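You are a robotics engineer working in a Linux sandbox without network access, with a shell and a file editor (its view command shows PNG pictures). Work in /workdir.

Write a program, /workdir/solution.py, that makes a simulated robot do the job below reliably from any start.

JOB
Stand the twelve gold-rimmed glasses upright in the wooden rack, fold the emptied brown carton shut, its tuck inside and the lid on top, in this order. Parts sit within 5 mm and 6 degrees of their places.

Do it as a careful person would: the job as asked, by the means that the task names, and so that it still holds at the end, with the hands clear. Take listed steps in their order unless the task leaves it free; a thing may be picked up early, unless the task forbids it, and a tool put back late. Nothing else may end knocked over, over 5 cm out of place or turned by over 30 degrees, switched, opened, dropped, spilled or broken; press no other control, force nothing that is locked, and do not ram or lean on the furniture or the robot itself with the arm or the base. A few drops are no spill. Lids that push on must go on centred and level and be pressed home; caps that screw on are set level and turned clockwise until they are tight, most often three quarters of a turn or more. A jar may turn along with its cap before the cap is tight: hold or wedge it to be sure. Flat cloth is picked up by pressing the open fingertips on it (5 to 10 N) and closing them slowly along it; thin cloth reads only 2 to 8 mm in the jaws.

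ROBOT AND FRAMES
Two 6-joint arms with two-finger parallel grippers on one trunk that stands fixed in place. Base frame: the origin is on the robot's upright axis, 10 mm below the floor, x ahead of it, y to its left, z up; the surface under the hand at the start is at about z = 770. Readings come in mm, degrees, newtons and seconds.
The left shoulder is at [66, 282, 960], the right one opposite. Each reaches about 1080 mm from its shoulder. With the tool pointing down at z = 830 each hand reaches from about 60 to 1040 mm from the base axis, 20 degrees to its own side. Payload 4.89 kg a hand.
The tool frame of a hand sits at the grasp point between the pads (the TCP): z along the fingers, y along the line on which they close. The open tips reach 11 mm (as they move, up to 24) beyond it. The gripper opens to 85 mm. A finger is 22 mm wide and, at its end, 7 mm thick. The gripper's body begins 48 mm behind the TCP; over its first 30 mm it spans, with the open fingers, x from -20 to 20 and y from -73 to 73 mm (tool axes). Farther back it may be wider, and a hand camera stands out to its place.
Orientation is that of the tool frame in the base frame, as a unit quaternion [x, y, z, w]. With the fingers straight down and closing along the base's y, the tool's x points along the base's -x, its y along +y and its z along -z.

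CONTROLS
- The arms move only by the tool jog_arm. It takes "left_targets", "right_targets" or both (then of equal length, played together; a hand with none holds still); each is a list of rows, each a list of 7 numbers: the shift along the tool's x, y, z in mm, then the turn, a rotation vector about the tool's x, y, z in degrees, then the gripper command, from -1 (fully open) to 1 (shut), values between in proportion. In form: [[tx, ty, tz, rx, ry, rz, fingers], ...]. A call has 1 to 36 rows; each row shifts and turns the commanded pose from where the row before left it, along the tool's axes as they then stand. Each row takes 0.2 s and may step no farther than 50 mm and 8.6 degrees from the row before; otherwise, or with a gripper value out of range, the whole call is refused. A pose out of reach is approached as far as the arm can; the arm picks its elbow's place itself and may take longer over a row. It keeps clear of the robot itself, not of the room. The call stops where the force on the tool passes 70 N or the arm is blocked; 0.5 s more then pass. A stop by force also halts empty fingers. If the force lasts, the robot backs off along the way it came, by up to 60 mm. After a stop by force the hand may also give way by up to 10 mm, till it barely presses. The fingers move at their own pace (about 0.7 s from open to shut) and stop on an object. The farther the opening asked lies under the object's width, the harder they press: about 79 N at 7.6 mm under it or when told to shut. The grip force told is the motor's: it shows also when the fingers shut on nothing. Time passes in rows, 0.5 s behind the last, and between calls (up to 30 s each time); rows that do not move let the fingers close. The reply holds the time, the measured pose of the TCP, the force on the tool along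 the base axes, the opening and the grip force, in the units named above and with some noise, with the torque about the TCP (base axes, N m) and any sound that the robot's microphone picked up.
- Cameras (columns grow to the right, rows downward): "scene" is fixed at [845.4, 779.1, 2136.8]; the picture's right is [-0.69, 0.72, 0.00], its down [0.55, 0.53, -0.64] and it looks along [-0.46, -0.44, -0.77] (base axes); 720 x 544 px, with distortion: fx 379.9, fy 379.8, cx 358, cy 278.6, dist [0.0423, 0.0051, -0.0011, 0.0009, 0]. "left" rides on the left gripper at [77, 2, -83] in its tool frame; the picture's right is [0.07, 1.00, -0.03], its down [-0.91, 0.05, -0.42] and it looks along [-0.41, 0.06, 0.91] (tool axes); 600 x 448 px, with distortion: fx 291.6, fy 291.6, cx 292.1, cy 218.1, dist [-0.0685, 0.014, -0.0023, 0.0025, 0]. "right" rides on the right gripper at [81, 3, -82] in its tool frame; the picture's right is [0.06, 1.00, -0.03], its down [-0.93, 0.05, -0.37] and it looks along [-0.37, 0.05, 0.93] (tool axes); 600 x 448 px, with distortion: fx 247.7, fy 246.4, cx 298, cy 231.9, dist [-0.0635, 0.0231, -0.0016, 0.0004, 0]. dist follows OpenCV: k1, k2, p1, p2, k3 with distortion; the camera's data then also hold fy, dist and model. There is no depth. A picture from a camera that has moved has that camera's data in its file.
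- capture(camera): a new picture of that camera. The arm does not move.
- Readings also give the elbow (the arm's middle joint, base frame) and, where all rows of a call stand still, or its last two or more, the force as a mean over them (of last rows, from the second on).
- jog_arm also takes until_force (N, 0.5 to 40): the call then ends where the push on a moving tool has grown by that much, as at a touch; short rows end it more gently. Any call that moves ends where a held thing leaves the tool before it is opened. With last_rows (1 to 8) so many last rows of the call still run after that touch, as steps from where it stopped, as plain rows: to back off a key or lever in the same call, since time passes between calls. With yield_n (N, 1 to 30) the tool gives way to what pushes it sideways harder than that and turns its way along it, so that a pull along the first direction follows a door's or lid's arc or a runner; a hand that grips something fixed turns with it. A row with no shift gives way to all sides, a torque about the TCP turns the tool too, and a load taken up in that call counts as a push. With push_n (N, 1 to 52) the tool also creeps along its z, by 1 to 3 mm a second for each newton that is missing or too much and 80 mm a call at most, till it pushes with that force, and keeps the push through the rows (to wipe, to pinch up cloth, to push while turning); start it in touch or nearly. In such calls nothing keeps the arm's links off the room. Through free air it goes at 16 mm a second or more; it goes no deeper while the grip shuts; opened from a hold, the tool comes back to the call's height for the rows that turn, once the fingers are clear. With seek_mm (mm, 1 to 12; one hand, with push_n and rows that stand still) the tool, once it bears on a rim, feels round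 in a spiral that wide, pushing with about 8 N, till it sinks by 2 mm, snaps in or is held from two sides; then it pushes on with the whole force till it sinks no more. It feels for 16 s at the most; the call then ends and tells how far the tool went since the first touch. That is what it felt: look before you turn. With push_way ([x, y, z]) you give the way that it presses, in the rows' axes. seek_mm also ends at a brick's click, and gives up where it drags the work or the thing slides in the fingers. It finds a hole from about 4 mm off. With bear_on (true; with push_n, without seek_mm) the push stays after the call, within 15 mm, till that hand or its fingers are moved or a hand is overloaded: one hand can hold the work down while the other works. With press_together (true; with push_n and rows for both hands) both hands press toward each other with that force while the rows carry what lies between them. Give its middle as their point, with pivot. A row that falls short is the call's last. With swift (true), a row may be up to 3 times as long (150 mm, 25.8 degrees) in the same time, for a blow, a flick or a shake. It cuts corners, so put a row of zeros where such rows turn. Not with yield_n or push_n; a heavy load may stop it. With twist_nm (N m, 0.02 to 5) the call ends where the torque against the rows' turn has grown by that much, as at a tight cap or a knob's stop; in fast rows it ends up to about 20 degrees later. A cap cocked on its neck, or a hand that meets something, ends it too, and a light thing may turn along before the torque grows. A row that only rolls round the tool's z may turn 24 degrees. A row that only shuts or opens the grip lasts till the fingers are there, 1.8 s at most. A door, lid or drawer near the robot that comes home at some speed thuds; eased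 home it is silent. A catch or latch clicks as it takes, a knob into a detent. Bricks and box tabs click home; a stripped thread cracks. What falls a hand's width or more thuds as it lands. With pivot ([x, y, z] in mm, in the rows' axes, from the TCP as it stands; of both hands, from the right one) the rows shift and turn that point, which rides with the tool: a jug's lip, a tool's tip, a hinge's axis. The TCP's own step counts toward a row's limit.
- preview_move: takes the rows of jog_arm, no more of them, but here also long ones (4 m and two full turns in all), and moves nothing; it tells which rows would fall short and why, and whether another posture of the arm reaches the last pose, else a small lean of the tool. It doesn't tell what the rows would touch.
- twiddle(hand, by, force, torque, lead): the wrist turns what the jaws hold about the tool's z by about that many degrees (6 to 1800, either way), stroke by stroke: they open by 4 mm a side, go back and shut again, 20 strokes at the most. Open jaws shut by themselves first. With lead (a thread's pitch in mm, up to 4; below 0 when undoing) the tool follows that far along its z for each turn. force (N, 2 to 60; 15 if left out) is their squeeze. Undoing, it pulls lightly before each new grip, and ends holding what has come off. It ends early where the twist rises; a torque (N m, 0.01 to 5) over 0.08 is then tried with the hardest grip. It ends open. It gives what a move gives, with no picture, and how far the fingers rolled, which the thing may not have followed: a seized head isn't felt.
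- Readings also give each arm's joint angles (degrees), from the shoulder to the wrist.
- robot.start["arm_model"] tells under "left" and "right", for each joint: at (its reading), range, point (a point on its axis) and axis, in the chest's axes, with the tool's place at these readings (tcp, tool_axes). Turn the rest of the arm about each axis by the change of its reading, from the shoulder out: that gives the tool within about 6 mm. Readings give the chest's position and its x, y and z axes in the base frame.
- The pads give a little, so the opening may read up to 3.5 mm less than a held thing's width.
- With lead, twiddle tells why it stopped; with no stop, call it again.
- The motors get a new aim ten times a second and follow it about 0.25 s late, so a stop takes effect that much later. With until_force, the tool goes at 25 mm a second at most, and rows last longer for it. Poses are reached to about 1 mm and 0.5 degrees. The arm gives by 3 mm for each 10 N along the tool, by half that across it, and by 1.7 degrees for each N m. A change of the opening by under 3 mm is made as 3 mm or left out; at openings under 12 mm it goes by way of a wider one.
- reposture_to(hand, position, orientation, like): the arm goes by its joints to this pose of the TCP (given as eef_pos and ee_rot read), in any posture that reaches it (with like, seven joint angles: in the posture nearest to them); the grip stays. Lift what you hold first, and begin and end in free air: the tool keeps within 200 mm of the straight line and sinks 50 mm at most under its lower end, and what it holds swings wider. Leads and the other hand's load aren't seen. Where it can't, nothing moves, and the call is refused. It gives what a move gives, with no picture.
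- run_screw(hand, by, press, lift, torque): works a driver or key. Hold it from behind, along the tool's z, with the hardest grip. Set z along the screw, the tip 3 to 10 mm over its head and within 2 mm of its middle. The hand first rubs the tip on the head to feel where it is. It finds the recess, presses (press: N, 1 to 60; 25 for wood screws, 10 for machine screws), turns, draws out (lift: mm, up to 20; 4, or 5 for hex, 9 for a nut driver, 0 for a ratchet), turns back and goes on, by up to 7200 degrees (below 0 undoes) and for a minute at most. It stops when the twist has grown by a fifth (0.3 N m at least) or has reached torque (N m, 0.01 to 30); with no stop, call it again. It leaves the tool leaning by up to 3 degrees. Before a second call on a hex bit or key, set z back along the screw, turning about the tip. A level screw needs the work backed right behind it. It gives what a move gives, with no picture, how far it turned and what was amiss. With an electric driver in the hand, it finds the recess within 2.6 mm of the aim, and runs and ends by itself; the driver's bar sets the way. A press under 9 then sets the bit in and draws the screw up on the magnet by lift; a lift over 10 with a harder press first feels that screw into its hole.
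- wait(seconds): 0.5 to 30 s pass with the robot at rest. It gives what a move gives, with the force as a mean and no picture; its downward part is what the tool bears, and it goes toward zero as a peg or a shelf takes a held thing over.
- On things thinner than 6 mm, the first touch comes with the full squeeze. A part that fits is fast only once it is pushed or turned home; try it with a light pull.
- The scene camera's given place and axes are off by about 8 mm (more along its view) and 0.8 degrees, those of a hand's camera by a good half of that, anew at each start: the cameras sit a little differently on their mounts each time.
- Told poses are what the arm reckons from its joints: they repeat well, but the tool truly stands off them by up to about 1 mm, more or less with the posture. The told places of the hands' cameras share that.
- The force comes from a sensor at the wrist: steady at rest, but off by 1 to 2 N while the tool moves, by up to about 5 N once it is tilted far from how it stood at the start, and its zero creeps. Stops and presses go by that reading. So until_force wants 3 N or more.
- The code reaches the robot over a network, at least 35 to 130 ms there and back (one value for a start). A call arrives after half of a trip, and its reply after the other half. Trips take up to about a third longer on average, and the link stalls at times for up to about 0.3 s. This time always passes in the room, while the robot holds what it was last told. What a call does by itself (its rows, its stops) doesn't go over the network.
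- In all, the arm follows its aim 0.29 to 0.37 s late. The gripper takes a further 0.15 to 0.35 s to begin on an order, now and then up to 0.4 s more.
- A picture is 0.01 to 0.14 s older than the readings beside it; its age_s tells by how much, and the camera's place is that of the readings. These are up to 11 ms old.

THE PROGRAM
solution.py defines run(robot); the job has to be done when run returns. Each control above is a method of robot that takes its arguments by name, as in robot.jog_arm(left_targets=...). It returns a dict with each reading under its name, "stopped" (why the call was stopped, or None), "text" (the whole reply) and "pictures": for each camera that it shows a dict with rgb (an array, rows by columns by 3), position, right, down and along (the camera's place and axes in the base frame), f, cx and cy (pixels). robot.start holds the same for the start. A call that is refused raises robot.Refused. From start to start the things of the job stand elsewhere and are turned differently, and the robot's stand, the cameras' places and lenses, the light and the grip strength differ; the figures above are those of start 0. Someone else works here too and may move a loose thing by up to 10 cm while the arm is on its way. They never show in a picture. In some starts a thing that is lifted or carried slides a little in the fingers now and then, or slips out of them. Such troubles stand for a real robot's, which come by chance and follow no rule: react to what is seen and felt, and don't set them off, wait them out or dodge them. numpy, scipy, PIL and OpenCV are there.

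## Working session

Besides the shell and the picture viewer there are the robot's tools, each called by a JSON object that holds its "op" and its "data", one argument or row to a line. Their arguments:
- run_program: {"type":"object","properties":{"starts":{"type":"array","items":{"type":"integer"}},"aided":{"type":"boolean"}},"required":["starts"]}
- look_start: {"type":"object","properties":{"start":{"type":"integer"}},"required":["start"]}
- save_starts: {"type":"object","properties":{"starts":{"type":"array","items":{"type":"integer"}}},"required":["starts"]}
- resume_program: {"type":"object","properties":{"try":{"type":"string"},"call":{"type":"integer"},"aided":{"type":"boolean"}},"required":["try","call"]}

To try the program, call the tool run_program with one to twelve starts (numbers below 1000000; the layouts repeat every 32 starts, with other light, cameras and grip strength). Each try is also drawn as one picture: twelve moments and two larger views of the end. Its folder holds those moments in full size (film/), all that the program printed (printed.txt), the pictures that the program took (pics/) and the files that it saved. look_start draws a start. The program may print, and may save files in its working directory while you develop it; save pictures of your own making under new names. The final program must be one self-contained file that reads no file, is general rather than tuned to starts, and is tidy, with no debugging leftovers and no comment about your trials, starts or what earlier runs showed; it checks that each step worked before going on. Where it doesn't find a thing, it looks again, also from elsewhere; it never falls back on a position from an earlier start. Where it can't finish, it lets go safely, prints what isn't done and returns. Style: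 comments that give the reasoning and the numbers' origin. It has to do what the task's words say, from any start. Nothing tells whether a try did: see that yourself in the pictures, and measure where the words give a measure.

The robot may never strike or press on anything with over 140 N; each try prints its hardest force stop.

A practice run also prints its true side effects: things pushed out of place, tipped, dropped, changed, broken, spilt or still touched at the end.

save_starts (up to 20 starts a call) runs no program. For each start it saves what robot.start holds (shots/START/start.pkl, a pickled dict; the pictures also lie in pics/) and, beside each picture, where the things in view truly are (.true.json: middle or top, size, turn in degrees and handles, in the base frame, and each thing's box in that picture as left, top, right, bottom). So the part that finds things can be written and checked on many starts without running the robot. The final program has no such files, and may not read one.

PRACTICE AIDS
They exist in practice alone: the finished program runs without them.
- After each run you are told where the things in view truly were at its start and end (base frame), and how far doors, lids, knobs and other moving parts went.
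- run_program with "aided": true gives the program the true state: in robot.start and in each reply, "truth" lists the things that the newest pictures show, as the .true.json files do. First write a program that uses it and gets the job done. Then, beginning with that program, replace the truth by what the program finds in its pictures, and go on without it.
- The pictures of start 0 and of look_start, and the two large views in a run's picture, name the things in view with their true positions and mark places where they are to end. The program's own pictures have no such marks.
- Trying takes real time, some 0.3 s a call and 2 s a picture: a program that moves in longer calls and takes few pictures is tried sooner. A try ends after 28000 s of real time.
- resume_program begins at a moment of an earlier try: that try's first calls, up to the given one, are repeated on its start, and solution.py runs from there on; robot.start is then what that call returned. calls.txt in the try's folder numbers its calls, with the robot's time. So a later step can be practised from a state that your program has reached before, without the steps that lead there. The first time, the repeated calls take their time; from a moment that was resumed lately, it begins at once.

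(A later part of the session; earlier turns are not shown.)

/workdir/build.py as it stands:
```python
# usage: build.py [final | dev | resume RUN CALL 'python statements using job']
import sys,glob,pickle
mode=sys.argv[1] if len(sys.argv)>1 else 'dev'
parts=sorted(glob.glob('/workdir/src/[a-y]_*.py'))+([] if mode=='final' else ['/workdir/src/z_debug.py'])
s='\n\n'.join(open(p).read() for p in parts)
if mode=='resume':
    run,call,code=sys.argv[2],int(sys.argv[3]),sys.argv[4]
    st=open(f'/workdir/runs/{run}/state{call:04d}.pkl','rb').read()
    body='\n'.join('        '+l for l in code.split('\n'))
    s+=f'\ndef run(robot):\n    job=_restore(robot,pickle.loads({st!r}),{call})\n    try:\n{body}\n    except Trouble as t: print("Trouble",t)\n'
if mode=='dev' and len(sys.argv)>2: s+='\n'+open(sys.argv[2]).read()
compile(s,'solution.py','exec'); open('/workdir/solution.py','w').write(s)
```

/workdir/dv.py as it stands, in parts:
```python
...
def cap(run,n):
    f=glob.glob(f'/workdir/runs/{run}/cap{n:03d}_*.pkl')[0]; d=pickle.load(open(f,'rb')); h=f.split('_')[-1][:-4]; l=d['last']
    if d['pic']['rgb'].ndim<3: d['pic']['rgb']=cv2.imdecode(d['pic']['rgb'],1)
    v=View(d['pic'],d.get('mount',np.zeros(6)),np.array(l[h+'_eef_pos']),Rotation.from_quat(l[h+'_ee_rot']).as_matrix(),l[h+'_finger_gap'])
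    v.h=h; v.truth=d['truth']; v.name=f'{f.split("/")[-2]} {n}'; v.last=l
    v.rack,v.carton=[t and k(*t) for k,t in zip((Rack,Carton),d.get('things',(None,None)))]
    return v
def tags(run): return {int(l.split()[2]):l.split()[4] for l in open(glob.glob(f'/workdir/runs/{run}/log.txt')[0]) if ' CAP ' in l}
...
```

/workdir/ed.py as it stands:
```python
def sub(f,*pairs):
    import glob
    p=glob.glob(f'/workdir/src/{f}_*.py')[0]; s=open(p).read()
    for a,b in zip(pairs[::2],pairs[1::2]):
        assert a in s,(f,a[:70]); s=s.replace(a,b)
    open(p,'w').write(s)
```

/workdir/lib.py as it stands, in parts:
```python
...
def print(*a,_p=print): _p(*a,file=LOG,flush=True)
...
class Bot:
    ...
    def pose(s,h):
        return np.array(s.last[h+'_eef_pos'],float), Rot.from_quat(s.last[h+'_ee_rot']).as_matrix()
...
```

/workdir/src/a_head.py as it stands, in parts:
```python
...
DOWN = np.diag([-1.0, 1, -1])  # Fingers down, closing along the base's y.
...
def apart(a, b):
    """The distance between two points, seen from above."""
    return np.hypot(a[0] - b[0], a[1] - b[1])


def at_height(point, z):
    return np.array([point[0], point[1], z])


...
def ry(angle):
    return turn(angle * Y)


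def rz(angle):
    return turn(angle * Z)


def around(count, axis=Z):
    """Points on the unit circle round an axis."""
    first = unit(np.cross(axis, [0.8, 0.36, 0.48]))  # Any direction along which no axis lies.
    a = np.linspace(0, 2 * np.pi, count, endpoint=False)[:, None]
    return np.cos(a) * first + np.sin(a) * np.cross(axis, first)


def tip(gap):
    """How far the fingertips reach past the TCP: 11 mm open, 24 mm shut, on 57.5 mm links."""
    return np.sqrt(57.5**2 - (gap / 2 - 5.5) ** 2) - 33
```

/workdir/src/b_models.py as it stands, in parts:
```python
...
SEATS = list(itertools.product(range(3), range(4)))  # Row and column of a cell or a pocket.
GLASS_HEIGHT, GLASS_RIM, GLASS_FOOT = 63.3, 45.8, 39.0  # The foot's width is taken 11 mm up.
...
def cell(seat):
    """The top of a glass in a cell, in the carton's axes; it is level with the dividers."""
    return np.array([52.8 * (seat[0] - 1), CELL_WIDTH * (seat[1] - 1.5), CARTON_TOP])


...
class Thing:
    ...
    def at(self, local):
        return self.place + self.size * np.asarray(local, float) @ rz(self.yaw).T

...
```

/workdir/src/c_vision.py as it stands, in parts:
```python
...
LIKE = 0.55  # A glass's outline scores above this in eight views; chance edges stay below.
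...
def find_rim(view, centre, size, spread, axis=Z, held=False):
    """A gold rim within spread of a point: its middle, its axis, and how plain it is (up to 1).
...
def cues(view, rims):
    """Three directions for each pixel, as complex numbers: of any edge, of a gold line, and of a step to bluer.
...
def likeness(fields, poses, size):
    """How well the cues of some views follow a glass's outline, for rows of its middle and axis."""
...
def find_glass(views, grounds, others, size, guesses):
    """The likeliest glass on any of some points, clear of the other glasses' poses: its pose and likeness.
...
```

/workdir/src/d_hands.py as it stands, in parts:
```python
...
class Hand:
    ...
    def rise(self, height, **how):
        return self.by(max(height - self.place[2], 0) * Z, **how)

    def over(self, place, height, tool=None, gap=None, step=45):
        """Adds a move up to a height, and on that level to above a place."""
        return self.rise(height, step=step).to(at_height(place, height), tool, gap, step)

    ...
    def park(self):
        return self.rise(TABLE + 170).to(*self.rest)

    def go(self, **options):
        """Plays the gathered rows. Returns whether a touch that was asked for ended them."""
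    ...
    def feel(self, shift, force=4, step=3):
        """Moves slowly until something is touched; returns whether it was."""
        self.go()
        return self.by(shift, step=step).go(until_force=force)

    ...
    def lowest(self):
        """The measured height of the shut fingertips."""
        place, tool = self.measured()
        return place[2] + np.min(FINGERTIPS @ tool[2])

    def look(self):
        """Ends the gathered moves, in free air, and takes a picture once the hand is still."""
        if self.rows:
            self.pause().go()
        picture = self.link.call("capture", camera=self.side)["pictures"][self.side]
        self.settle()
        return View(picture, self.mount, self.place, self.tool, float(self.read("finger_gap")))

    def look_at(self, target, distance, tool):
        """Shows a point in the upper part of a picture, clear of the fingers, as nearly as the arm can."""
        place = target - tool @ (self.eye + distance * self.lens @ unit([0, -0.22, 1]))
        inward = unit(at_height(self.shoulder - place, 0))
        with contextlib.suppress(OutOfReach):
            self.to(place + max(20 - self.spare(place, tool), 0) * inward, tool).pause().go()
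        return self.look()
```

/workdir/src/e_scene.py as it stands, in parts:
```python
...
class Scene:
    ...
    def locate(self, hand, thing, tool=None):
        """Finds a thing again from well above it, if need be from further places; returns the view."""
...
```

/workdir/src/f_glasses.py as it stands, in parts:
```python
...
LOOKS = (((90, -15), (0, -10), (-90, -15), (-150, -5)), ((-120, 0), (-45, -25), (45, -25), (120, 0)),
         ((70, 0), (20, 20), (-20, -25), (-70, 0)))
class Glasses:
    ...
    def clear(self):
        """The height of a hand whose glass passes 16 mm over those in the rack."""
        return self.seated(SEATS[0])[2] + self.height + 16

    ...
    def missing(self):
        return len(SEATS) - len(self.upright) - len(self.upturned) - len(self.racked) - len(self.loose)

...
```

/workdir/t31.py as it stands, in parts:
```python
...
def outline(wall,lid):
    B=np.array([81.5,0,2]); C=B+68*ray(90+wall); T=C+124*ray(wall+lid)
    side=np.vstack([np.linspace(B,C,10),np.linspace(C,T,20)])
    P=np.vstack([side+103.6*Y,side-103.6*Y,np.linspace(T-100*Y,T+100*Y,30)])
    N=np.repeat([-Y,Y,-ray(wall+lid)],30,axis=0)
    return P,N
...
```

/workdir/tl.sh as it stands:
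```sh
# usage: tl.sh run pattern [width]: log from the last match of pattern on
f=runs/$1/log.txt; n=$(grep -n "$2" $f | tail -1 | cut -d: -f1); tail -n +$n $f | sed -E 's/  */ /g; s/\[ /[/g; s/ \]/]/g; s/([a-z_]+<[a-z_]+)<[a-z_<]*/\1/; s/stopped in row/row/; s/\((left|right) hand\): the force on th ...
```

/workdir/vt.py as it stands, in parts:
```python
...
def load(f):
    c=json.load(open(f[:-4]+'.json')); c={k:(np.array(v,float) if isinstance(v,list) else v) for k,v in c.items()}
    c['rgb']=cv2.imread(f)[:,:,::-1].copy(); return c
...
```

```bash
cd /workdir && cat > t48.py <<'EOF'
from dv import *
def known(run,n): return pickle.load(open(glob.glob(f'/workdir/runs/{run}/cap{n:03d}_*.pkl')[0],'rb'))['known']
for run in ('096_start125','096_start99'):
  ns=[n for n,t in tags(run).items() if 'look_for_one' in t]
  for k in range(0,min(len(ns),36),4):
    vs=[cap(run,n) for n in ns[k:k+4]]; K=known(run,ns[k]); C=vs[0].carton; size=C.size
    rims=np.array([pose[:3] + size * (30 * pose[3:] + 22 * around(24, pose[3:])) for pose in K])
    fine=[(v,cv2.GaussianBlur(cues(v,rims),None,1.5)) for v in vs]
    L=np.array([cell((r,c))+[0,dv,-GLASS_HEIGHT/2] for r in [*np.linspace(-.04,1.04,28),1.96,2,2.04] for c in range(4) for dv in (-2,0,2)]); M=C.at(L)
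    ok=cdist(M,K[:,:3]).min(1)>44*size; M,L=M[ok],L[ok]
    q=likeness(fine,np.hstack([M,np.tile(-Z,(len(M),1))]),size); o=[]
    T=np.array([t['centre'] for v in vs for t in v.truth if 'shot' in t['name']])
    while len(q) and len(o)<3:
        i=q.argmax(); o.append(f"{L[i,:2].round()} q{q[i]:.2f} d{cdist(M[i:i+1],T).min():.0f}"); ok=np.linalg.norm(M-M[i],axis=1)>25; M,L,q=M[ok],L[ok],q[ok]
    print(run,ns[k],o)
EOF
python3 t48.py; python3 dv.py 1 2 096_start125 54 55 78 80
```

```text
096_start125 54 ['[ 51. -75.] q0.14 d1', '[-49. -24.] q-0.01 d119', '[  2. -79.] q-0.04 d51']
096_start125 58 ['[ 51. -75.] q0.26 d1', '[-55.  75.] q-0.01 d126', '[-30.  77.] q-0.01 d103']
096_start125 62 ['[ 51. -75.] q0.14 d1', '[-44. -24.] q0.02 d115', '[  2. -24.] q0.02 d75']
096_start125 66 ['[  2. -28.] q0.05 d72', '[ 53. -75.] q-0.04 d3', '[-55. -77.] q-0.07 d104']
096_start125 70 ['[ 51. -77.] q0.01 d2', '[-55. -24.] q-0.06 d125', '[-15. -24.] q-0.07 d89']
096_start125 74 ['[-23.  79.] q-0.01 d98', '[ 51. -75.] q-0.01 d1', '[-49.  79.] q-0.03 d122']
096_start125 78 ['[ 51. -75.] q0.09 d1', '[-36.  28.] q-0.01 d95', '[-6. 28.] q-0.03 d63']
096_start125 82 ['[ 51. -75.] q0.09 d1', '[  2. -77.] q-0.02 d51', '[-53. -79.] q-0.06 d103']
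096_start125 86 ['[ 51. -75.] q0.16 d1', '[ 2. 79.] q0.12 d77', '[-30.  79.] q0.04 d104']
096_start99 48 ['[-27.  77.] q0.46 d1', '[ -6. -77.] q-0.03 d63', '[-2. 75.] q-0.04 d28']
096_start99 52 ['[-27.  77.] q0.40 d1', '[-36. -79.] q-0.01 d90', '[  2. -75.] q-0.02 d54']
096_start99 56 ['[-27.  77.] q0.56 d1', '[53. 77.] q-0.02 d55', '[  2. -75.] q-0.03 d54']
```

View /workdir/v/a.png

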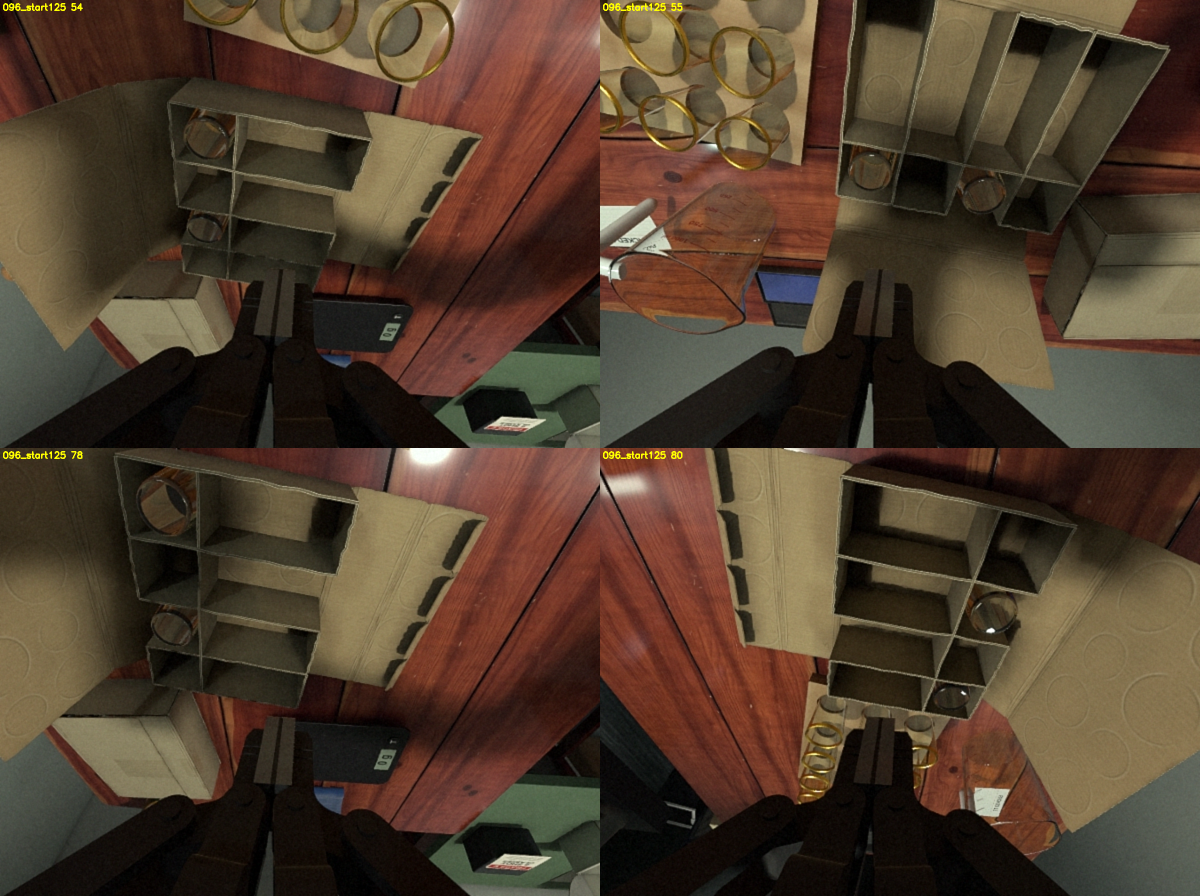

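```bash
cd /workdir && grep -n "take_rack\|set_rack" runs/096_start114/log.txt | head -24 | tail -n +8 | sed -E 's/  */ /g' | cut -c1-150; sed -n 44,47p runs/096_start114/calls.txt | cut -c1-400; python3 dv.py 1 1 096_start114 16
```

```text
152:== take_rack () after call 58
153:c59 r t134 look<approach<take_rack<bring_in_reach<unpack<work [ 701.5 -147.9 897. ] e [ 0. -0.3 -0.9] F [-0.4 0.3 0.5] gap 44.9 
154:c60 CAP 20 right look<approach<take_rack<bring_in_reach<unpack<work C[824,155,789]-99/0 stuck=2.4 tflap=91.1
156:c61 r t135 feel<take_rack<bring_in_reach<unpack<work [ 701.7 -148.3 867.2] e [ 0.5 -0.4 0.4] F [0.1 0.2 0. ] gap 44.9 
157:c62 r t139 feel<take_rack<bring_in_reach<unpack<work [ 701.8 -148.2 801.8] e [ 0.6 -0.3 0. ] F [-0.5 -0.4 0.5] gap 44.9 
158:c63 r t141 feel<take_rack<bring_in_reach<unpack<work [ 702.1 -148.3 785.8] e [ 0.9 -0.4 6. ] F [-0.5 0.6 1.6] gap 44.9 stopped in row 10 (right ha
159:c64 r t143 grip<take_rack<bring_in_reach<unpack<work [ 701.8 -147.9 788.4] e [-0.3 0.4 0.6] F [-1. 2. 1.9] gap 23.6 
160:c65 r t146 arrive<set_rack<bring_in_reach<unpack<work [ 753.1 -124.2 795.4] e [-0.7 0.2 -0.4] F [-0.5 0.2 -4.7] gap 23.6 
161:c66 r t148 feel<set_rack<bring_in_reach<unpack<work [ 753.9 -123.9 788.2] e [0.1 0.5 9.8] F [-1.2 0.7 -2.9] gap 23.6 stopped in row 9 (right hand)
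162:c67 r t150 grip<release<set_rack<bring_in_reach<unpack<work [ 754. -123.8 788.2] e [0.1 0.1 0. ] F [-0.6 0.8 -0.3] gap 44.4 
163:c68 r t152 set_rack<bring_in_reach<unpack<work [ 754.2 -123.6 896.3] e [ 0.3 0.3 -0.3] F [-0.5 0.7 -0.1] gap 44.4 
538:== take_rack () after call 356
539:c357 r t854 look<approach<take_rack<weigh_down<work [ 768.2 -156.4 904.4] e [-0.5 -0.6 0.9] F [-0.4 0. 0. ] gap 1.9 
540:c358 CAP 69 right look<approach<take_rack<weigh_down<work C[622,155,789]-90/0 stuck=0.2 clid=-0.0
543:c359 r t855 arrive<take_from_inside<take_rack<weigh_down<work [ 768.4 -151.7 857.8] e [0.1 0.9 0.3] F [-0.4 -1.1 0.5] gap 1.9 
544:c360 r t856 feel<take_from_inside<take_rack<weigh_down<work [ 768.6 -153.1 856.1] e [ 0.3 -0.5 -0.4] F [0.4 0.2 0.3] gap 1.9 
545:c361 r t858 feel<take_from_inside<take_rack<weigh_down<work [ 769. -153. 822.] e [ 0.7 -0.4 -0.5] F [-0.4 -0.3 -0.2] gap 1.9 
44 99.9 s jog_arm
45 101.7 s jog_arm
46 103.4 s jog_arm
47 107.8 s jog_arm
```

View /workdir/v/a.png

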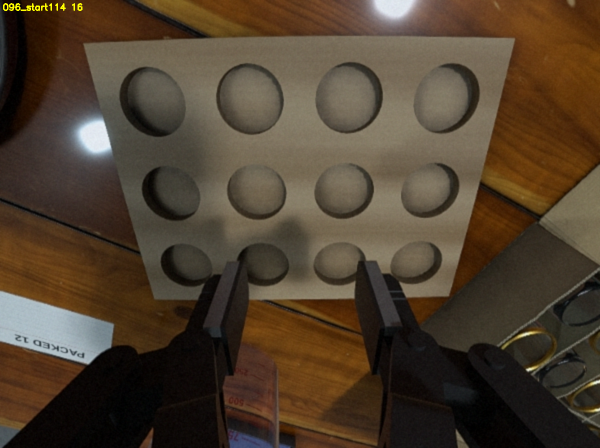

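```bash
cd /workdir && cat > /tmp/e.py <<'EOF'
from ed import sub
sub('c',
'''def likeness(fields, poses, size):
    """How well the cues of some views follow a glass's outline, for rows of its middle and axis."""
''',
'''def cue_fields(views, others, size, blur):
    """Each view with its cues, blurred by some pixels; others are the poses of the known glasses."""
    rims = np.array([pose[:3] + size * (30 * pose[3:] + 22 * around(24, pose[3:])) for pose in others])
    return [(view, cv2.GaussianBlur(cues(view, rims), None, blur)) for view in views]


def likeness(fields, poses, size):
    """How well the cues of some views follow a glass's outline; a pose is its middle and axis."""
''',
'''    rims = np.array([pose[:3] + size * (30 * pose[3:] + 22 * around(24, pose[3:])) for pose in others])
    coarse, fine = ([(view, cv2.GaussianBlur(cues(view, rims), None, blur)) for view in views] for blur in (2.2, 1))
''',
'''    coarse, fine = (cue_fields(views, others, size, blur) for blur in (2.2, 1))
''')
sub('f',
'''    def look_for_one(self, hand, area):
''',
'''    def enlist(self, middle, axis):
        """Puts a glass that was found on the list to which it belongs."""
        axis = np.sign(axis[2]) * Z if abs(axis[2]) > 0.99 else axis
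        seat = min(SEATS, key=lambda seat: apart(self.carton.at(cell(seat)), middle))
        if abs(axis[2]) == 1 and np.linalg.norm(self.carton.at(cell(seat)) - middle - self.height / 2 * Z) < 8:
            (self.upright if axis[2] > 0 else self.upturned).insert(0, seat)
        else:
            self.loose.append((middle + self.height / 2 * axis, axis))

    def look_round(self, hand, point, looks):
        hand.rise(self.clear() + 70, gap=0)
        aim = np.array([max(point[0], 470), point[1], self.scene.table + 30])  # Any nearer folds the elbow up.
        return [hand.look_at(aim, 310, rz(hand.sense * twist) @ ry(lean) @ DOWN) for twist, lean in looks]

    def search_cells(self):
        """Puts a glass on the lists if one stands between the dividers, which hide most of its outline.

        The three likeliest places are tried: a foot can be felt there, or else a rim seen.
        """
        hand, carton, known = self.left, self.carton, self.poses()
        fields = cue_fields(self.look_round(hand, carton.place, LOOKS[0]), known, self.size, 1.5)
        tops = carton.at([cell((row, column)) for row in [*np.linspace(0, 1, 27), 2] for column in range(4)])
        tops = tops[cdist(tops[:, :2], known[:, :2]).min(1) > GLASS_RIM * self.size]
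        poses = [np.hstack(np.broadcast_arrays(tops - self.height / 2 * Z, axis)) for axis in (Z, -Z)]
        scores = np.max([likeness(fields, way_up, self.size) for way_up in poses], 0)
        for _ in range(3):
            top = tops[scores.argmax()]
            view = hand.over(top, self.clear(), rz(carton.yaw) @ DOWN).look()
            rim, _, plain = find_rim(view, top, self.size, 12)
            felt = hand.feel(top + (tip(0) - 8) * Z - hand.place) and abs(hand.lowest() - top[2]) < 4
            hand.rise(self.clear()).go()
            if felt or plain > 0.8:
                self.enlist((top if felt else rim) - self.height / 2 * Z, -Z if felt else Z)
                return True
            scores[np.linalg.norm(tops - top, axis=1) < 25] = -1
        return False

    def look_for_one(self, hand, area):
''',
'''        views, guesses, target = [], [], at_height(area, self.scene.table + 30)
        for looks, like in zip(LOOKS, (np.inf, LIKE, 0.75 * LIKE)):
            hand.rise(self.clear() + 70, gap=0)
            aim = np.maximum(target, [470, -np.inf, 0])  # From any nearer the elbow would be folded up.
            views += [hand.look_at(aim, 310, rz(hand.sense * twist) @ ry(lean) @ DOWN) for twist, lean in looks]
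            pose, score = find_glass(views, grounds, self.poses(), self.size, guesses)
            middle, axis = pose[:3], pose[3:]
            if apart(middle, target) < 10 and score > like:
                break
            guesses, target = guesses + [pose], at_height(middle, target[2])
        else:
            return False
        axis = np.sign(axis[2]) * Z if abs(axis[2]) > 0.99 else axis
        seat = min(SEATS, key=lambda seat: apart(self.carton.at(cell(seat)), middle))
        if abs(axis[2]) == 1 and np.linalg.norm(self.carton.at(cell(seat)) - middle - self.height / 2 * Z) < 8:
            (self.upright if axis[2] > 0 else self.upturned).insert(0, seat)
        else:
            self.loose.append((middle + self.height / 2 * axis, axis))
        return True
''',
'''        views, guesses = [], []
        for looks, like in zip(LOOKS, (np.inf, LIKE, 0.75 * LIKE)):
            views += self.look_round(hand, area, looks)
            pose, score = find_glass(views, grounds, self.poses(), self.size, guesses)
            if apart(pose, area) < 10 and score > like:
                self.enlist(pose[:3], pose[3:])
                return True
            guesses, area = guesses + [pose], pose
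        return False
''')
sub('h',
'''            scene.locate(self.left, scene.carton, DOWN)
            self.left.park().go()
''',
'''            scene.locate(self.left, scene.carton, DOWN)
            while glasses.missing() > 0 and glasses.search_cells():
                pass
            self.left.park().go()
''')
EOF
PYTHONPATH=. python3 /tmp/e.py; ls runs/096_start125/state* | tail -5; python3 build.py resume 096_start125 238 'job.recover(); print(job.glasses.upturned, job.glasses.loose); job.unpack(); print(job.undone())'
```

```text
runs/096_start125/state0202.pkl
runs/096_start125/state0229.pkl
runs/096_start125/state0238.pkl
runs/096_start125/state0376.pkl
runs/096_start125/state0513.pkl
```

{"op": "resume_program", "data": {
  "try": "096_start125",
  "call": 238,
  "aided": true
}}

```text
start 125: the program ran to its end; ended at 584 s after 35 calls; force stops 0; side effects: none; picture: runs/097_start125/film.png
truly, at the start (base frame, mm): wooden glass rack middle [756.0, -96.0, 768.0], turned -104.0 degrees; gold-rimmed shot glass middle [897.0, 255.0, 794.0], turned -99.0 degrees; gold-rimmed shot glass middle [889.0, 201.0, 794.0], turned -99.0 degrees; gold-rimmed shot glass middle [880.0, 147.0, 794.0], turned -99.0 degrees; gold-rimmed shot glass middle [871.0, 92.0, 794.0], turned -99.0 degrees; gold-rimmed shot glass middle [841.0, 264.0, 794.0], turned -99.0 degrees; gold-rimmed shot glass middle [833.0, 210.0, 794.0], turned -99.0 degrees; gold-rimmed shot glass middle [824.0, 156.0, 794.0], turned -99.0 degrees; gold-rimmed shot glass middle [815.0, 101.0, 794.0], turned -99.0 degrees; gold-rimmed shot glass middle [785.0, 273.0, 794.0], turned -99.0 degrees; gold-rimmed shot glass middle [777.0, 219.0, 794.0], turned -99.0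 degrees; gold-rimmed shot glass middle [768.0, 164.0, 794.0], turned -99.0 degrees; gold-rimmed shot glass middle [759.0, 110.0, 794.0], turned -99.0 degrees; brown carton middle [828.0, 183.0, 793.0], turned -99.0 degrees; brown carton slotted tuck middle [624.0, 215.0, 771.0], turned to 40.0 degrees (shut 0.0, open 80.0); brown carton top flap middle [645.0, 212.0, 762.0], turned to 87.1 degrees (shut 0.0, open 100.0)
truly, at the end (base frame, mm): wooden glass rack middle [756.0, -96.0, 768.0], turned -104.0 degrees; gold-rimmed shot glass middle [764.0, -64.0, 801.0], turned -99.0 degrees; gold-rimmed shot glass middle [888.0, 204.0, 794.0], turned -99.0 degrees; gold-rimmed shot glass middle [668.0, -177.0, 801.0], turned -99.0 degrees; gold-rimmed shot glass middle [655.0, 225.0, 783.0], turned -17.0 degrees; gold-rimmed shot glass middle [798.0, -208.0, 801.0], turned 40.0 degrees; gold-rimmed shot glass middle [780.0, 1.0, 801.0], turned -98.0 degrees; gold-rimmed shot glass middle [812.0, -144.0, 801.0], turned 38.0 degrees; gold-rimmed shot glass middle [684.0, -113.0, 801.0], turned -99.0 degrees; gold-rimmed shot glass middle [700.0, -48.0, 801.0], turned -99.0 degrees; gold-rimmed shot glass middle [827.0, -80.0, 801.0], turned 45.0 degrees; gold-rimmed shot glass middle [716.0, 17.0, 801.0], turned -99.0 degrees; gold-rimmed shot glass middle [843.0, -15.0, 801.0], turned 37.0 degrees; brown carton middle [829.0, 184.0, 793.0], turned -99.0 degrees; brown carton front wall middle [708.0, 203.0, 760.0], turned to 90.0 degrees (shut 0.0, open 90.0); brown carton lid middle [985.0, 160.0, 875.0], turned to 60.6 degrees (shut 0.0, open 100.0)
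truly, parts that move: brown carton slotted tuck turns from 0 (shut) to 80 (open) degrees: 40 at the start, 40 to 40.2 on the way, 40.2 at the end; brown carton top flap turns from 0 (shut) to 100 (open) degrees: 87.1 at the start, 87.1 to 89.1 on the way, 89.1 at the end; brown carton lid turns from 0 (shut) to 100 (open) degrees: 60 at the start, 60 to 60.6 on the way, 60.6 at the end; brown carton front wall turns from 0 (shut) to 90 (open) degrees: 90 at the start, 90 to 90 on the way, 90 at the end; kitchen scale tare button slides from 0 (shut) to 2 (open) mm: -0 at the start, -0 to -0 on the way, -0 at the end; brown carton back wall turns from 0 (shut) to 90 (open) degrees: 40.2 at the start, 40.2 to 42.6 on the way, 42.6 at the end
Trouble stopped in row 12 (left hand): the held thing left the tool; the commanded pose is now the measured one
```

```bash
cd /workdir && cat runs/097_start125/printed.txt; ./tl.sh 097_start125 "count_racked" 170 | grep -v "look_round"
```

```text
Trouble stopped in row 12 (left hand): the held thing left the tool; the commanded pose is now the measured one
c249 r t539 count_racked<recover [420.5 -322. 999.] e [0.5 -2. -1.] F [-0.4 0. -0.5] gap 57.1 
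c250 l t542 look_at<locate [834.5 200.3 1011.5] e [-0.6 -0.8 -0.3] F [0.5 0.3 0.4] gap 36.0 
c251 CAP 3 left look<look_at C[829,184,793]-99/0 clid=60.6 bwall=42.2
 fit carton[829. 184.3 758.4] -8.9 1.070 q1.00 seen0.99
c253 CAP 4 left look<look_at C[829,184,793]-99/0 clid=60.6 bwall=42.2
c255 CAP 5 left look<look_at C[829,184,793]-99/0 clid=60.6 bwall=42.2
c257 CAP 6 left look<look_at C[829,184,793]-99/0 clid=60.6 bwall=42.2
c259 CAP 7 left look<look_at C[829,184,793]-99/0 clid=60.6 bwall=42.2
c260 l t560 look<search_cells [871.5 94.4 918.6] e [-0.5 0.3 0.1] F [1.1 0.9 0.9] gap 36.0 
c261 CAP 8 left look<search_cells C[829,184,793]-99/0 clid=60.6 bwall=42.2
 rim search_cells<recover at [872. 94.1 828.3] off [10.4 -2.8 0.] q0.21
c262 l t562 feel<search_cells [871.5 94.5 915.3] e [-0.5 0.4 70.8] F [1.1 0.4 0.8] gap 36.0 row 4 touch
 lowest 124.1
c263 l t562 search_cells<recover [871.5 94.2 918.3] e [0. -0.3 -0.2] F [1.4 0.6 1.] gap 36.0 
c264 l t564 look<search_cells [777.2 220.7 918.3] e [-0.2 0.6 -0.2] F [0.6 0.6 0.9] gap 36.0 
c265 CAP 9 left look<search_cells C[829,184,793]-99/0 fwall=90.0 tflap=89.1
 rim search_cells<recover at [777.4 220.1 828.3] off [-3.9 7.6 0.] q0.22
c266 l t570 feel<search_cells [778.1 220.5 848.] e [0.7 0.4 3.5] F [2.1 0.9 2.6] gap 36.0 row 25 touch
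 lowest 61.2
c267 l t572 search_cells<recover [777.4 220.3 917.9] e [-0.7 -0.2 -0.6] F [0.7 0.2 0.3] gap 36.0 
c268 l t573 look<search_cells [816.2 102.6 918.] e [-0. -0.3 -0.5] F [0.8 0.8 0.8] gap 36.0 
c269 CAP 10 left look<search_cells C[829,184,793]-99/0 clid=60.6 bwall=42.4
 rim search_cells<recover at [816.2 102.9 828.3] off [5.8 -5.3 0.] q0.27
c270 l t578 feel<search_cells [815.8 103.1 871.4] e [-0.4 0.2 26.9] F [0.2 0.9 0.9] gap 34.0 row 19 touch
 lowest 83.1
c271 l t579 search_cells<recover [815.7 103.3 919.] e [-0.1 0.2 0.5] F [0.9 0.2 0.6] gap 34.0 
c272 l t581 recover [498.8 298.1 1000.3] e [-1.2 -1.9 0.3] F [1.4 0. 0.5] gap 34.0 
!! TROUBLE recover Trouble('row 12 (left hand): the held thing left the tool; the commanded pose is now the measured one')
```

```bash
cd /workdir && grep "^== " runs/096_start125/log.txt | head -8; python3 build.py resume 096_start125 $(grep "^== rack_upright" runs/096_start125/log.txt | tail -1 | awk '{print $NF}') 'g=job.glasses; print(g.upright,g.upturned); g.upright.clear(); g.upturned.pop(0); g.upturned.pop(); g.upturned.pop(); job.recover(); print(g.upright,g.upturned, g.loose)'
```

```text
== rack_upright () after call 31
== rack_upright () after call 46
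== rack_upright () after call 61
== rack_upright () after call 76
== rack_upright () after call 91
== rack_upright () after call 106
== rack_upturned () after call 121
== rack_upturned () after call 148
```

{"op": "resume_program", "data": {
  "try": "096_start125",
  "call": 106,
  "aided": true
}}

```text
start 125: the program ran to its end; ended at 334 s after 62 calls; force stops 0; side effects: none; picture: runs/098_start125/film.png
truly, at the start (base frame, mm): wooden glass rack middle [756.0, -96.0, 768.0], turned -104.0 degrees; gold-rimmed shot glass middle [897.0, 255.0, 794.0], turned -99.0 degrees; gold-rimmed shot glass middle [889.0, 201.0, 794.0], turned -99.0 degrees; gold-rimmed shot glass middle [880.0, 147.0, 794.0], turned -99.0 degrees; gold-rimmed shot glass middle [871.0, 92.0, 794.0], turned -99.0 degrees; gold-rimmed shot glass middle [841.0, 264.0, 794.0], turned -99.0 degrees; gold-rimmed shot glass middle [833.0, 210.0, 794.0], turned -99.0 degrees; gold-rimmed shot glass middle [824.0, 156.0, 794.0], turned -99.0 degrees; gold-rimmed shot glass middle [815.0, 101.0, 794.0], turned -99.0 degrees; gold-rimmed shot glass middle [785.0, 273.0, 794.0], turned -99.0 degrees; gold-rimmed shot glass middle [777.0, 219.0, 794.0], turned -99.0 degrees; gold-rimmed shot glass middle [768.0, 164.0, 794.0], turned -99.0 degrees; gold-rimmed shot glass middle [759.0, 110.0, 794.0], turned -99.0 degrees; brown carton middle [828.0, 183.0, 793.0], turned -99.0 degrees; brown carton slotted tuck middle [624.0, 215.0, 771.0], turned to 40.0 degrees (shut 0.0, open 80.0); brown carton top flap middle [645.0, 212.0, 762.0], turned to 87.1 degrees (shut 0.0, open 100.0)
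truly, at the end (base frame, mm): wooden glass rack middle [756.0, -96.0, 768.0], turned -104.0 degrees; gold-rimmed shot glass middle [764.0, -64.0, 801.0], turned -99.0 degrees; gold-rimmed shot glass middle [889.0, 201.0, 794.0], turned -99.0 degrees; gold-rimmed shot glass middle [668.0, -177.0, 801.0], turned -99.0 degrees; gold-rimmed shot glass middle [871.0, 92.0, 794.0], turned -99.0 degrees; gold-rimmed shot glass middle [841.0, 264.0, 794.0], turned -99.0 degrees; gold-rimmed shot glass middle [780.0, 1.0, 801.0], turned -98.0 degrees; gold-rimmed shot glass middle [824.0, 155.0, 794.0], turned -99.0 degrees; gold-rimmed shot glass middle [684.0, -113.0, 801.0], turned -99.0 degrees; gold-rimmed shot glass middle [700.0, -48.0, 801.0], turned -99.0 degrees; gold-rimmed shot glass middle [777.0, 219.0, 794.0], turned -99.0 degrees; gold-rimmed shot glass middle [768.0, 164.0, 794.0], turned -99.0 degrees; gold-rimmed shot glass middle [759.0, 110.0, 794.0], turned -99.0 degrees; brown carton middle [828.0, 183.0, 793.0], turned -99.0 degrees; brown carton slotted tuck middle [624.0, 215.0, 770.0], turned to 40.1 degrees (shut 0.0, open 80.0); kitchen scale tare button middle [609.0, 425.0, 777.0], slid to -0.0 (shut 0.0, open 2.0)
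truly, parts that move: brown carton slotted tuck turns from 0 (shut) to 80 (open) degrees: 40 at the start, 40 to 40.1 on the way, 40.1 at the end; brown carton top flap turns from 0 (shut) to 100 (open) degrees: 87.1 at the start, 87.1 to 87.9 on the way, 87.9 at the end; brown carton lid turns from 0 (shut) to 100 (open) degrees: 60 at the start, 60 to 60.2 on the way, 60.2 at the end; brown carton front wall turns from 0 (shut) to 90 (open) degrees: 90 at the start, 90 to 90 on the way, 90 at the end; kitchen scale tare button slides from 0 (shut) to 2 (open) mm: -0 at the start, -0 to -0 on the way, -0 at the end; brown carton back wall turns from 0 (shut) to 90 (open) degrees: 40.2 at the start, 40.2 to 41.1 on the way, 41.1 at the end
[(0, 1)] [(0, 0), (0, 2), (1, 1), (1, 3), (2, 0), (2, 2)]
[(0, 1)] [(2, 0), (0, 0), (2, 2), (0, 2), (1, 1), (1, 3)] []
```

```bash
cd /workdir && ls runs | head -60 | tr '\n' ' '; echo; for r in $(ls runs | head -60 | tail -42); do n=$(grep -c "" runs/$r/printed.txt 2>/dev/null); echo "$r ($n): $(tail -1 runs/$r/printed.txt | cut -c1-170)"; done; grep -il "click" runs/*/printed.txt runs/*/log.txt | head
```

```text
003_start0 004_start0 005_start0 006_start0 007_start0 008_start0 009_start0 010_start0 011_start0 012_start19 012_start22 012_start3 012_start30 013_start0 014_start0 015_start0 016_start0 017_start0 018_start0 019_start0 020_start0 021_start0 022_start0 023_start0 024_start0 025_start0 026_start0 027_start0 028_start0 029_start0 030_start0 031_start0 032_start9 033_start9 034_start9 035_start0 036_start0 037_start13 037_start26 037_start31 038_start0 039_start13 040_start13 041_start13 042_start0 043_start0 044_start0 045_start0 046_start0 047_start9 048_start0 049_start0 050_start0 051_start0 052_start0 053_start0 054_start0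 055_start0 056_start0 057_start0 
018_start0 (0): 
019_start0 (0): 
020_start0 (0): 
021_start0 (0): 
022_start0 (0): 
023_start0 (12): Exception: reach
024_start0 (0): 
025_start0 (9): KeyError: 'back wall'
026_start0 (0): 
027_start0 (0): 
028_start0 (12): Exception: reach
029_start0 (12): Exception: reach
030_start0 (0): 
031_start0 (0): 
032_start9 (0): 
033_start9 (0): 
034_start9 (0): 
035_start0 (0): 
036_start0 (0): 
037_start13 (0): 
037_start26 (0): 
037_start31 (0): 
038_start0 (0): 
039_start13 (0): 
040_start13 (0): 
041_start13 (0): 
042_start0 (0): 
043_start0 (0): 
044_start0 (0): 
045_start0 (0): 
046_start0 (12): Exception: reach
047_start9 (0): 
048_start0 (0): 
049_start0 (0): 
050_start0 (0): 
051_start0 (0): 
052_start0 (0): 
053_start0 (9): KeyError: 'slotted tuck'
054_start0 (0): 
055_start0 (0): 
056_start0 (0): 
057_start0 (0): 
```

```bash
cd /workdir && wc -c e2[0-9].py e3[0-9].py e40.py | tr '\n' ' '; for f in e30 e33 e35 e36 e37 e38 e39 e40; do echo "--- $f"; head -c 900 $f.py; done; grep -rl "click" runs/*/*.txt | head -3
```

```text
  188 e20.py  1053 e21.py   959 e22.py   656 e23.py   906 e24.py  1532 e25.py   696 e26.py   348 e27.py   888 e28.py   750 e29.py  1488 e30.py   802 e31.py  2550 e32.py  1457 e33.py   829 e34.py  1226 e35.py  1885 e36.py  1174 e37.py  2008 e38.py  2111 e39.py  5966 e40.py 29472 total --- e30
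def run(robot):
    b=Bot(robot); b.g={L:-1,Rt:1}
    p,R=b.cmd[L]; p=p-3.3*Z; b.cmd[L]=(p,R); c=np.array([539,221,0.]); n=rz(16)@[0,1,0]; t=rz(16)@[1,0,0]
    def at(c2,dy): return np.array([*c2[:2],0])+rz(dy)@(p-c),rz(dy)@R
    E=np.array([666,253,0.])
    b.go(L,[at([540,215],16),at(E-25*n,16),at(E-4*n,16)],step=10,turn=4); hinge(b,(L,))
    K=np.array([694,-106,769.]); R=lean(106,25); g=48
    def T(d,z): return K+n*(-127.5-d)+Z*z-R@[-11,0,tip(g)]
    b.go(Rt,[(T(30,110),R,G(g))]); sync(b,Rt); b.cap(Rt)
    b.go(Rt,[(T(6,26),R)]); b.go(Rt,[(T(6,8),R)],step=3,until_force=5); sync(b,Rt)
    q=b.cmd[Rt][0]-6*Z; b.go(Rt,[(q,R)]); b.cap(Rt)
    d=rz(-10)@n; d/=d@n
    for s in (20,60,125):
        b.go(Rt,[(q+d*s,R)],step=8); b.cap(Rt); print([(t['centre'],t['yaw']) for t in b.truth if 'rack' in t['name']])
    for s in (135,140,143,146,149):
        b.go(Rt,[(q+d*s,R)],step=8); b.show(L)--- e33
yaw=1.; C=np.array([638,163,769.])
def run(robot):
    b=Bot(robot); b.g={L:1,Rt:1}
    RR=rz(yaw)@join([30,-30,0]); RL=rz(yaw-90)@DOWN
    b.go(Rt,[on(RR,F0+79*e(88),[-1,0],-35)],step=3)
    p=b.cmd[L][0]
    b.go(L,[(p+80*Z,RL),(P(-76,77,121+24+10),RL,G(16))]); sync(b,L); hinge(b,(L,),True)
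    for z in (112,104,96): b.go(L,[(P(-76,77,z+24),RL)],step=3); hinge(b,(L,),True)
    b.still(L,1,G(TG)); hinge(b,(L,),True); b.still(L,1,G(22))
    b.go(L,[(P(-76,77,160),RL),(P(53,51.3,160),RL,1),(P(53,51.3,65+24+2),RL)]); b.still(L,5,push_n=8,bear_on=True); hinge(b,(L,Rt),True)
    b.go(Rt,[on(RR,F0+79*e(x),[-1,0],-35) for x in np.linspace(89,110,8)]); hinge(b,(L,Rt))
    b.go(Rt,[on(RR,[-50,76],[0,1],-35),on(RR,[-50,70],[0,1],-35),on(RR,[-64,69.5],[0,1],-35)],step=4); b.still(Rt,6,push_n=25,push_way=[float(x) for x in RR.T@-Z],bear_on=True); hinge(b,(L,Rt),True)
    b.go(L,[(b.cmd[L][0]+130*Z+--- e35
yaw=2.5; C=np.array([690,153,769.])
def run(robot):
    b=Bot(robot); b.g={L:1,Rt:1}
    RR=rz(yaw)@join([30,-30,0]); RL=rz(yaw-90)@DOWN; R0=rz(yaw)@join([20,-50,0]); RV=rz(yaw)@join([15,0,0])
    p,R=b.cmd[L]; b.go(L,[(p+25*Z,R)],step=3); b.go(L,[(p+120*Z,R),(P(-70,50,200),RL),(P(-70,50,115),RL),(P(0,50,115),RL),(P(70,50,150),RL),(P(165,50,160),RL),(P(53,51.3,130),RL)],step=15)
    hinge(b,(L,Rt),True)
    b.go(L,[(P(53,51.3,65+24-3),RL)],step=4,until_force=5); b.still(L,5,push_n=10,bear_on=True)
    b.go(Rt,[on(R0,[-230,60],[0,1],-45)]); sync(b,Rt)
    b.go(Rt,[on(R0,w,[0,1],-45) for w in ([-230,4],[-200,4])],step=8); hinge(b,(Rt,),True)
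    b.go(Rt,[on(R0,w,[0,1],-45) for w in ([-185,8],[-170,25],[-150,40])],step=4); hinge(b,(Rt,),True)
    b.go(Rt,[on(R0,[-110,55],[-1,0],-45),on(RR,[-95,60],[-1,0],-45)],step=4); hinge(b,(L,Rt),True)
    b.go(Rt,[on(RR,[-85,62],[-1,0],-45),on(RR,[-80,--- e36
yaw=2.5; C=np.array([690,153,769.])
def run(robot):
    global C,yaw
    b=Bot(robot); b.g={L:1,Rt:1}; z0=769
    def two(d,n,**kw):
        b.last=robot.jog_arm(**{h+'_targets':[[*(b.cmd[h][1].T@np.array(d)/n),0,0,0,b.g[h]]]*n for h in (L,Rt)},**kw)
        for h in (L,Rt): b.cmd[h]=(b.cmd[h][0]+d,b.cmd[h][1]); b.show(h)
        b.cap(Rt); print([(t['centre'],t['yaw'],t['tilt']) for t in b.truth if 'rack' in t['name']])
    p,R=b.cmd[L]; d=np.array([-200,60,0]); b.go(L,[(p+7*Z,R),(p+7*Z+d,R)],step=10); C=C+d
    t=hinge(b,(L,))['']; yaw=t['yaw']+91.3; C=np.r_[t['centre'][:2],769]+rz(yaw)@[.8,-15,0]
    g=np.array([645,-153,809+31.6]); R=rz(16)@DOWN
    b.go(Rt,[([464,-50,1000],DOWN),(g+60*Z,R,G(3))]); sync(b,Rt); b.go(Rt,[(g+27*Z,R)]); b.go(Rt,[(g-6*Z,R)],step=5,until_force=4); b.still(Rt,1,G(17.8))
    S=P(64,-80,71+63.3); R2=rz(60)@DOWN
    b.go(Rt,[(g+90*Z,R),(S+15*Z,R2)],step=20); b--- e37
yaw=3.3; C=np.array([491.7,214.1,769.])
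def run(robot):
    b=Bot(robot); b.g={L:G(70),Rt:G(70)}; z0=769; K=np.array([665,-76,855.])
    def two(d,a,n,**kw):
        nonlocal K
        rows={h:[] for h in (L,Rt)}; d=np.array(d,float)
        for h in rows:
            R=b.pose(h)[1]
            for i in range(n): rows[h].append([float(x) for x in (*((rz(a*i/n)@R).T@d/n),*(R.T@Z*a/n),b.g[h])])
        pv=[float(x) for x in b.pose(Rt)[1].T@(K-b.pose(Rt)[0])]
        b.last=robot.jog_arm(left_targets=rows[L],right_targets=rows[Rt],pivot=pv,push_n=30,press_together=True,**kw); K=K+d
        for h in (L,Rt): b.show(h); print(split(b.pose(h)[1]))
        b.cap(Rt); print(K,[(t['centre'],t['yaw'],t['tilt']) for t in b.truth if 'rack' in t['name']])
    two([0,0,70],0,8)
    T=P(-18,-38,0); two([*(T-K)[:2],0],yaw-27-16,30)
    two([0,0,-65],0,10)
    two([0,0,-18],0,10)
    for h in (L,Rt): sync--- e38
yaw=2.5; C=np.array([690,153,769.])
def run(robot):
    global C,yaw
    b=Bot(robot); b.g={L:1,Rt:1}; z0=769; K=np.array([694,-105,769.]); R=rz(16)@DOWN
    def rack():
        b.cap(Rt); t=[t for t in b.truth if 'rack' in t['name']][0]; print('RACK',t['centre'],t['yaw'],t['tilt']); return t
    def move(g,S,R,top):
        b.go(Rt,[(np.r_[b.cmd[Rt][0][:2],top],b.cmd[Rt][1]),(np.r_[g[:2],top],R,G(3))]); sync(b,Rt); b.cap(Rt); b.go(Rt,[(g+27*Z,R)]); b.go(Rt,[(g-6*Z,R)],step=5,until_force=4); b.still(Rt,1,G(17.8))
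        b.go(Rt,[(np.r_[g[:2],top],R),(np.r_[S[:2],top],R),(S+15*Z,R)],step=20); b.go(Rt,[(S-16*Z,R)],step=3,until_force=4); b.still(Rt,1,1)
    b.go(Rt,[([464,-50,1000],DOWN)])
    for s in (1,-1): move(K+rz(16)@[0,s*31.25,8+63.3],K+rz(16)@[-160,-60+s*40,63.3],R,z0+150)
    b.go(Rt,[(b.cmd[Rt][0]+70*Z,R),(K+125*Z,R,G(44))]); sync(b,Rt); rack()
    b.go(Rt,[(K+Z*(18+tip(44)+5),R--- e39
yaw=2.5; C=np.array([690,153,769.])
def run(robot):
    global C,yaw
    b=Bot(robot); b.g={L:1,Rt:1}; z0=769; K=np.array([694,-105,769.]); R=rz(16)@DOWN
    def rack():
        b.cap(Rt); t=[t for t in b.truth if 'rack' in t['name']][0]; print('RACK',t['centre'],t['yaw'],t['tilt']); return t
    def move(g,S,R,top):
        b.go(Rt,[(np.r_[b.cmd[Rt][0][:2],top],b.cmd[Rt][1]),(np.r_[g[:2],top],R,G(3))]); sync(b,Rt); b.cap(Rt); b.go(Rt,[(g+27*Z,R)]); b.go(Rt,[(g-6*Z,R)],step=5,until_force=4); b.still(Rt,1,G(17.8))
        b.go(Rt,[(np.r_[g[:2],top],R),(np.r_[S[:2],top],R),(S+15*Z,R)],step=20); b.go(Rt,[(S-16*Z,R)],step=3,until_force=4); b.still(Rt,1,1)
    b.go(Rt,[([464,-50,1000],DOWN)])
    for s in (1,-1): move(K+rz(16)@[0,s*31.25,8+63.3],K+rz(16)@[-160,-60+s*40,63.3],R,z0+150)
    b.go(Rt,[(b.cmd[Rt][0]+70*Z,R),(K+125*Z,R,G(44))]); sync(b,Rt); rack()
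    b.go(Rt,[(K+Z*(18+tip(44)+5),R--- e40
def run(robot):
    b=Bot(robot); L,Rt='left','right'
    c,yaw,pitch,(z0,z1)=carton_truth(robot.start['truth']); sc=pitch[1]/51.3; GH=63.3*sc; z1=c[2]+GH/2
    T={t['name']:t for t in robot.start['truth']}; c0=np.array(T['brown carton']['centre']); y0=T['brown carton']['yaw']
    def cap(h,tag=''):
        if tag in('over','calib','carry'): sync(b,h)
        b.cap(h); print('CAP',b.n,h,tag)
        for t in b.truth:
            if 'gold' not in t['name']:
                if t['name'] in T and 'size' in t and np.linalg.norm(np.subtract(t['centre'],T[t['name']]['centre']))>1.5: print('MOVED',t['name'],T[t['name']]['centre'],T[t['name']]['yaw'],t['centre'],t['yaw'])
                T[t['name']]=t
    def near(p):
        g=sorted([t for t in b.truth if 'gold' in t['name']],key=lambda t:np.linalg.norm(t['centre']-p))
        if not g: print('NOGLASS'); return None
        d=np.array(g[0]['c
```

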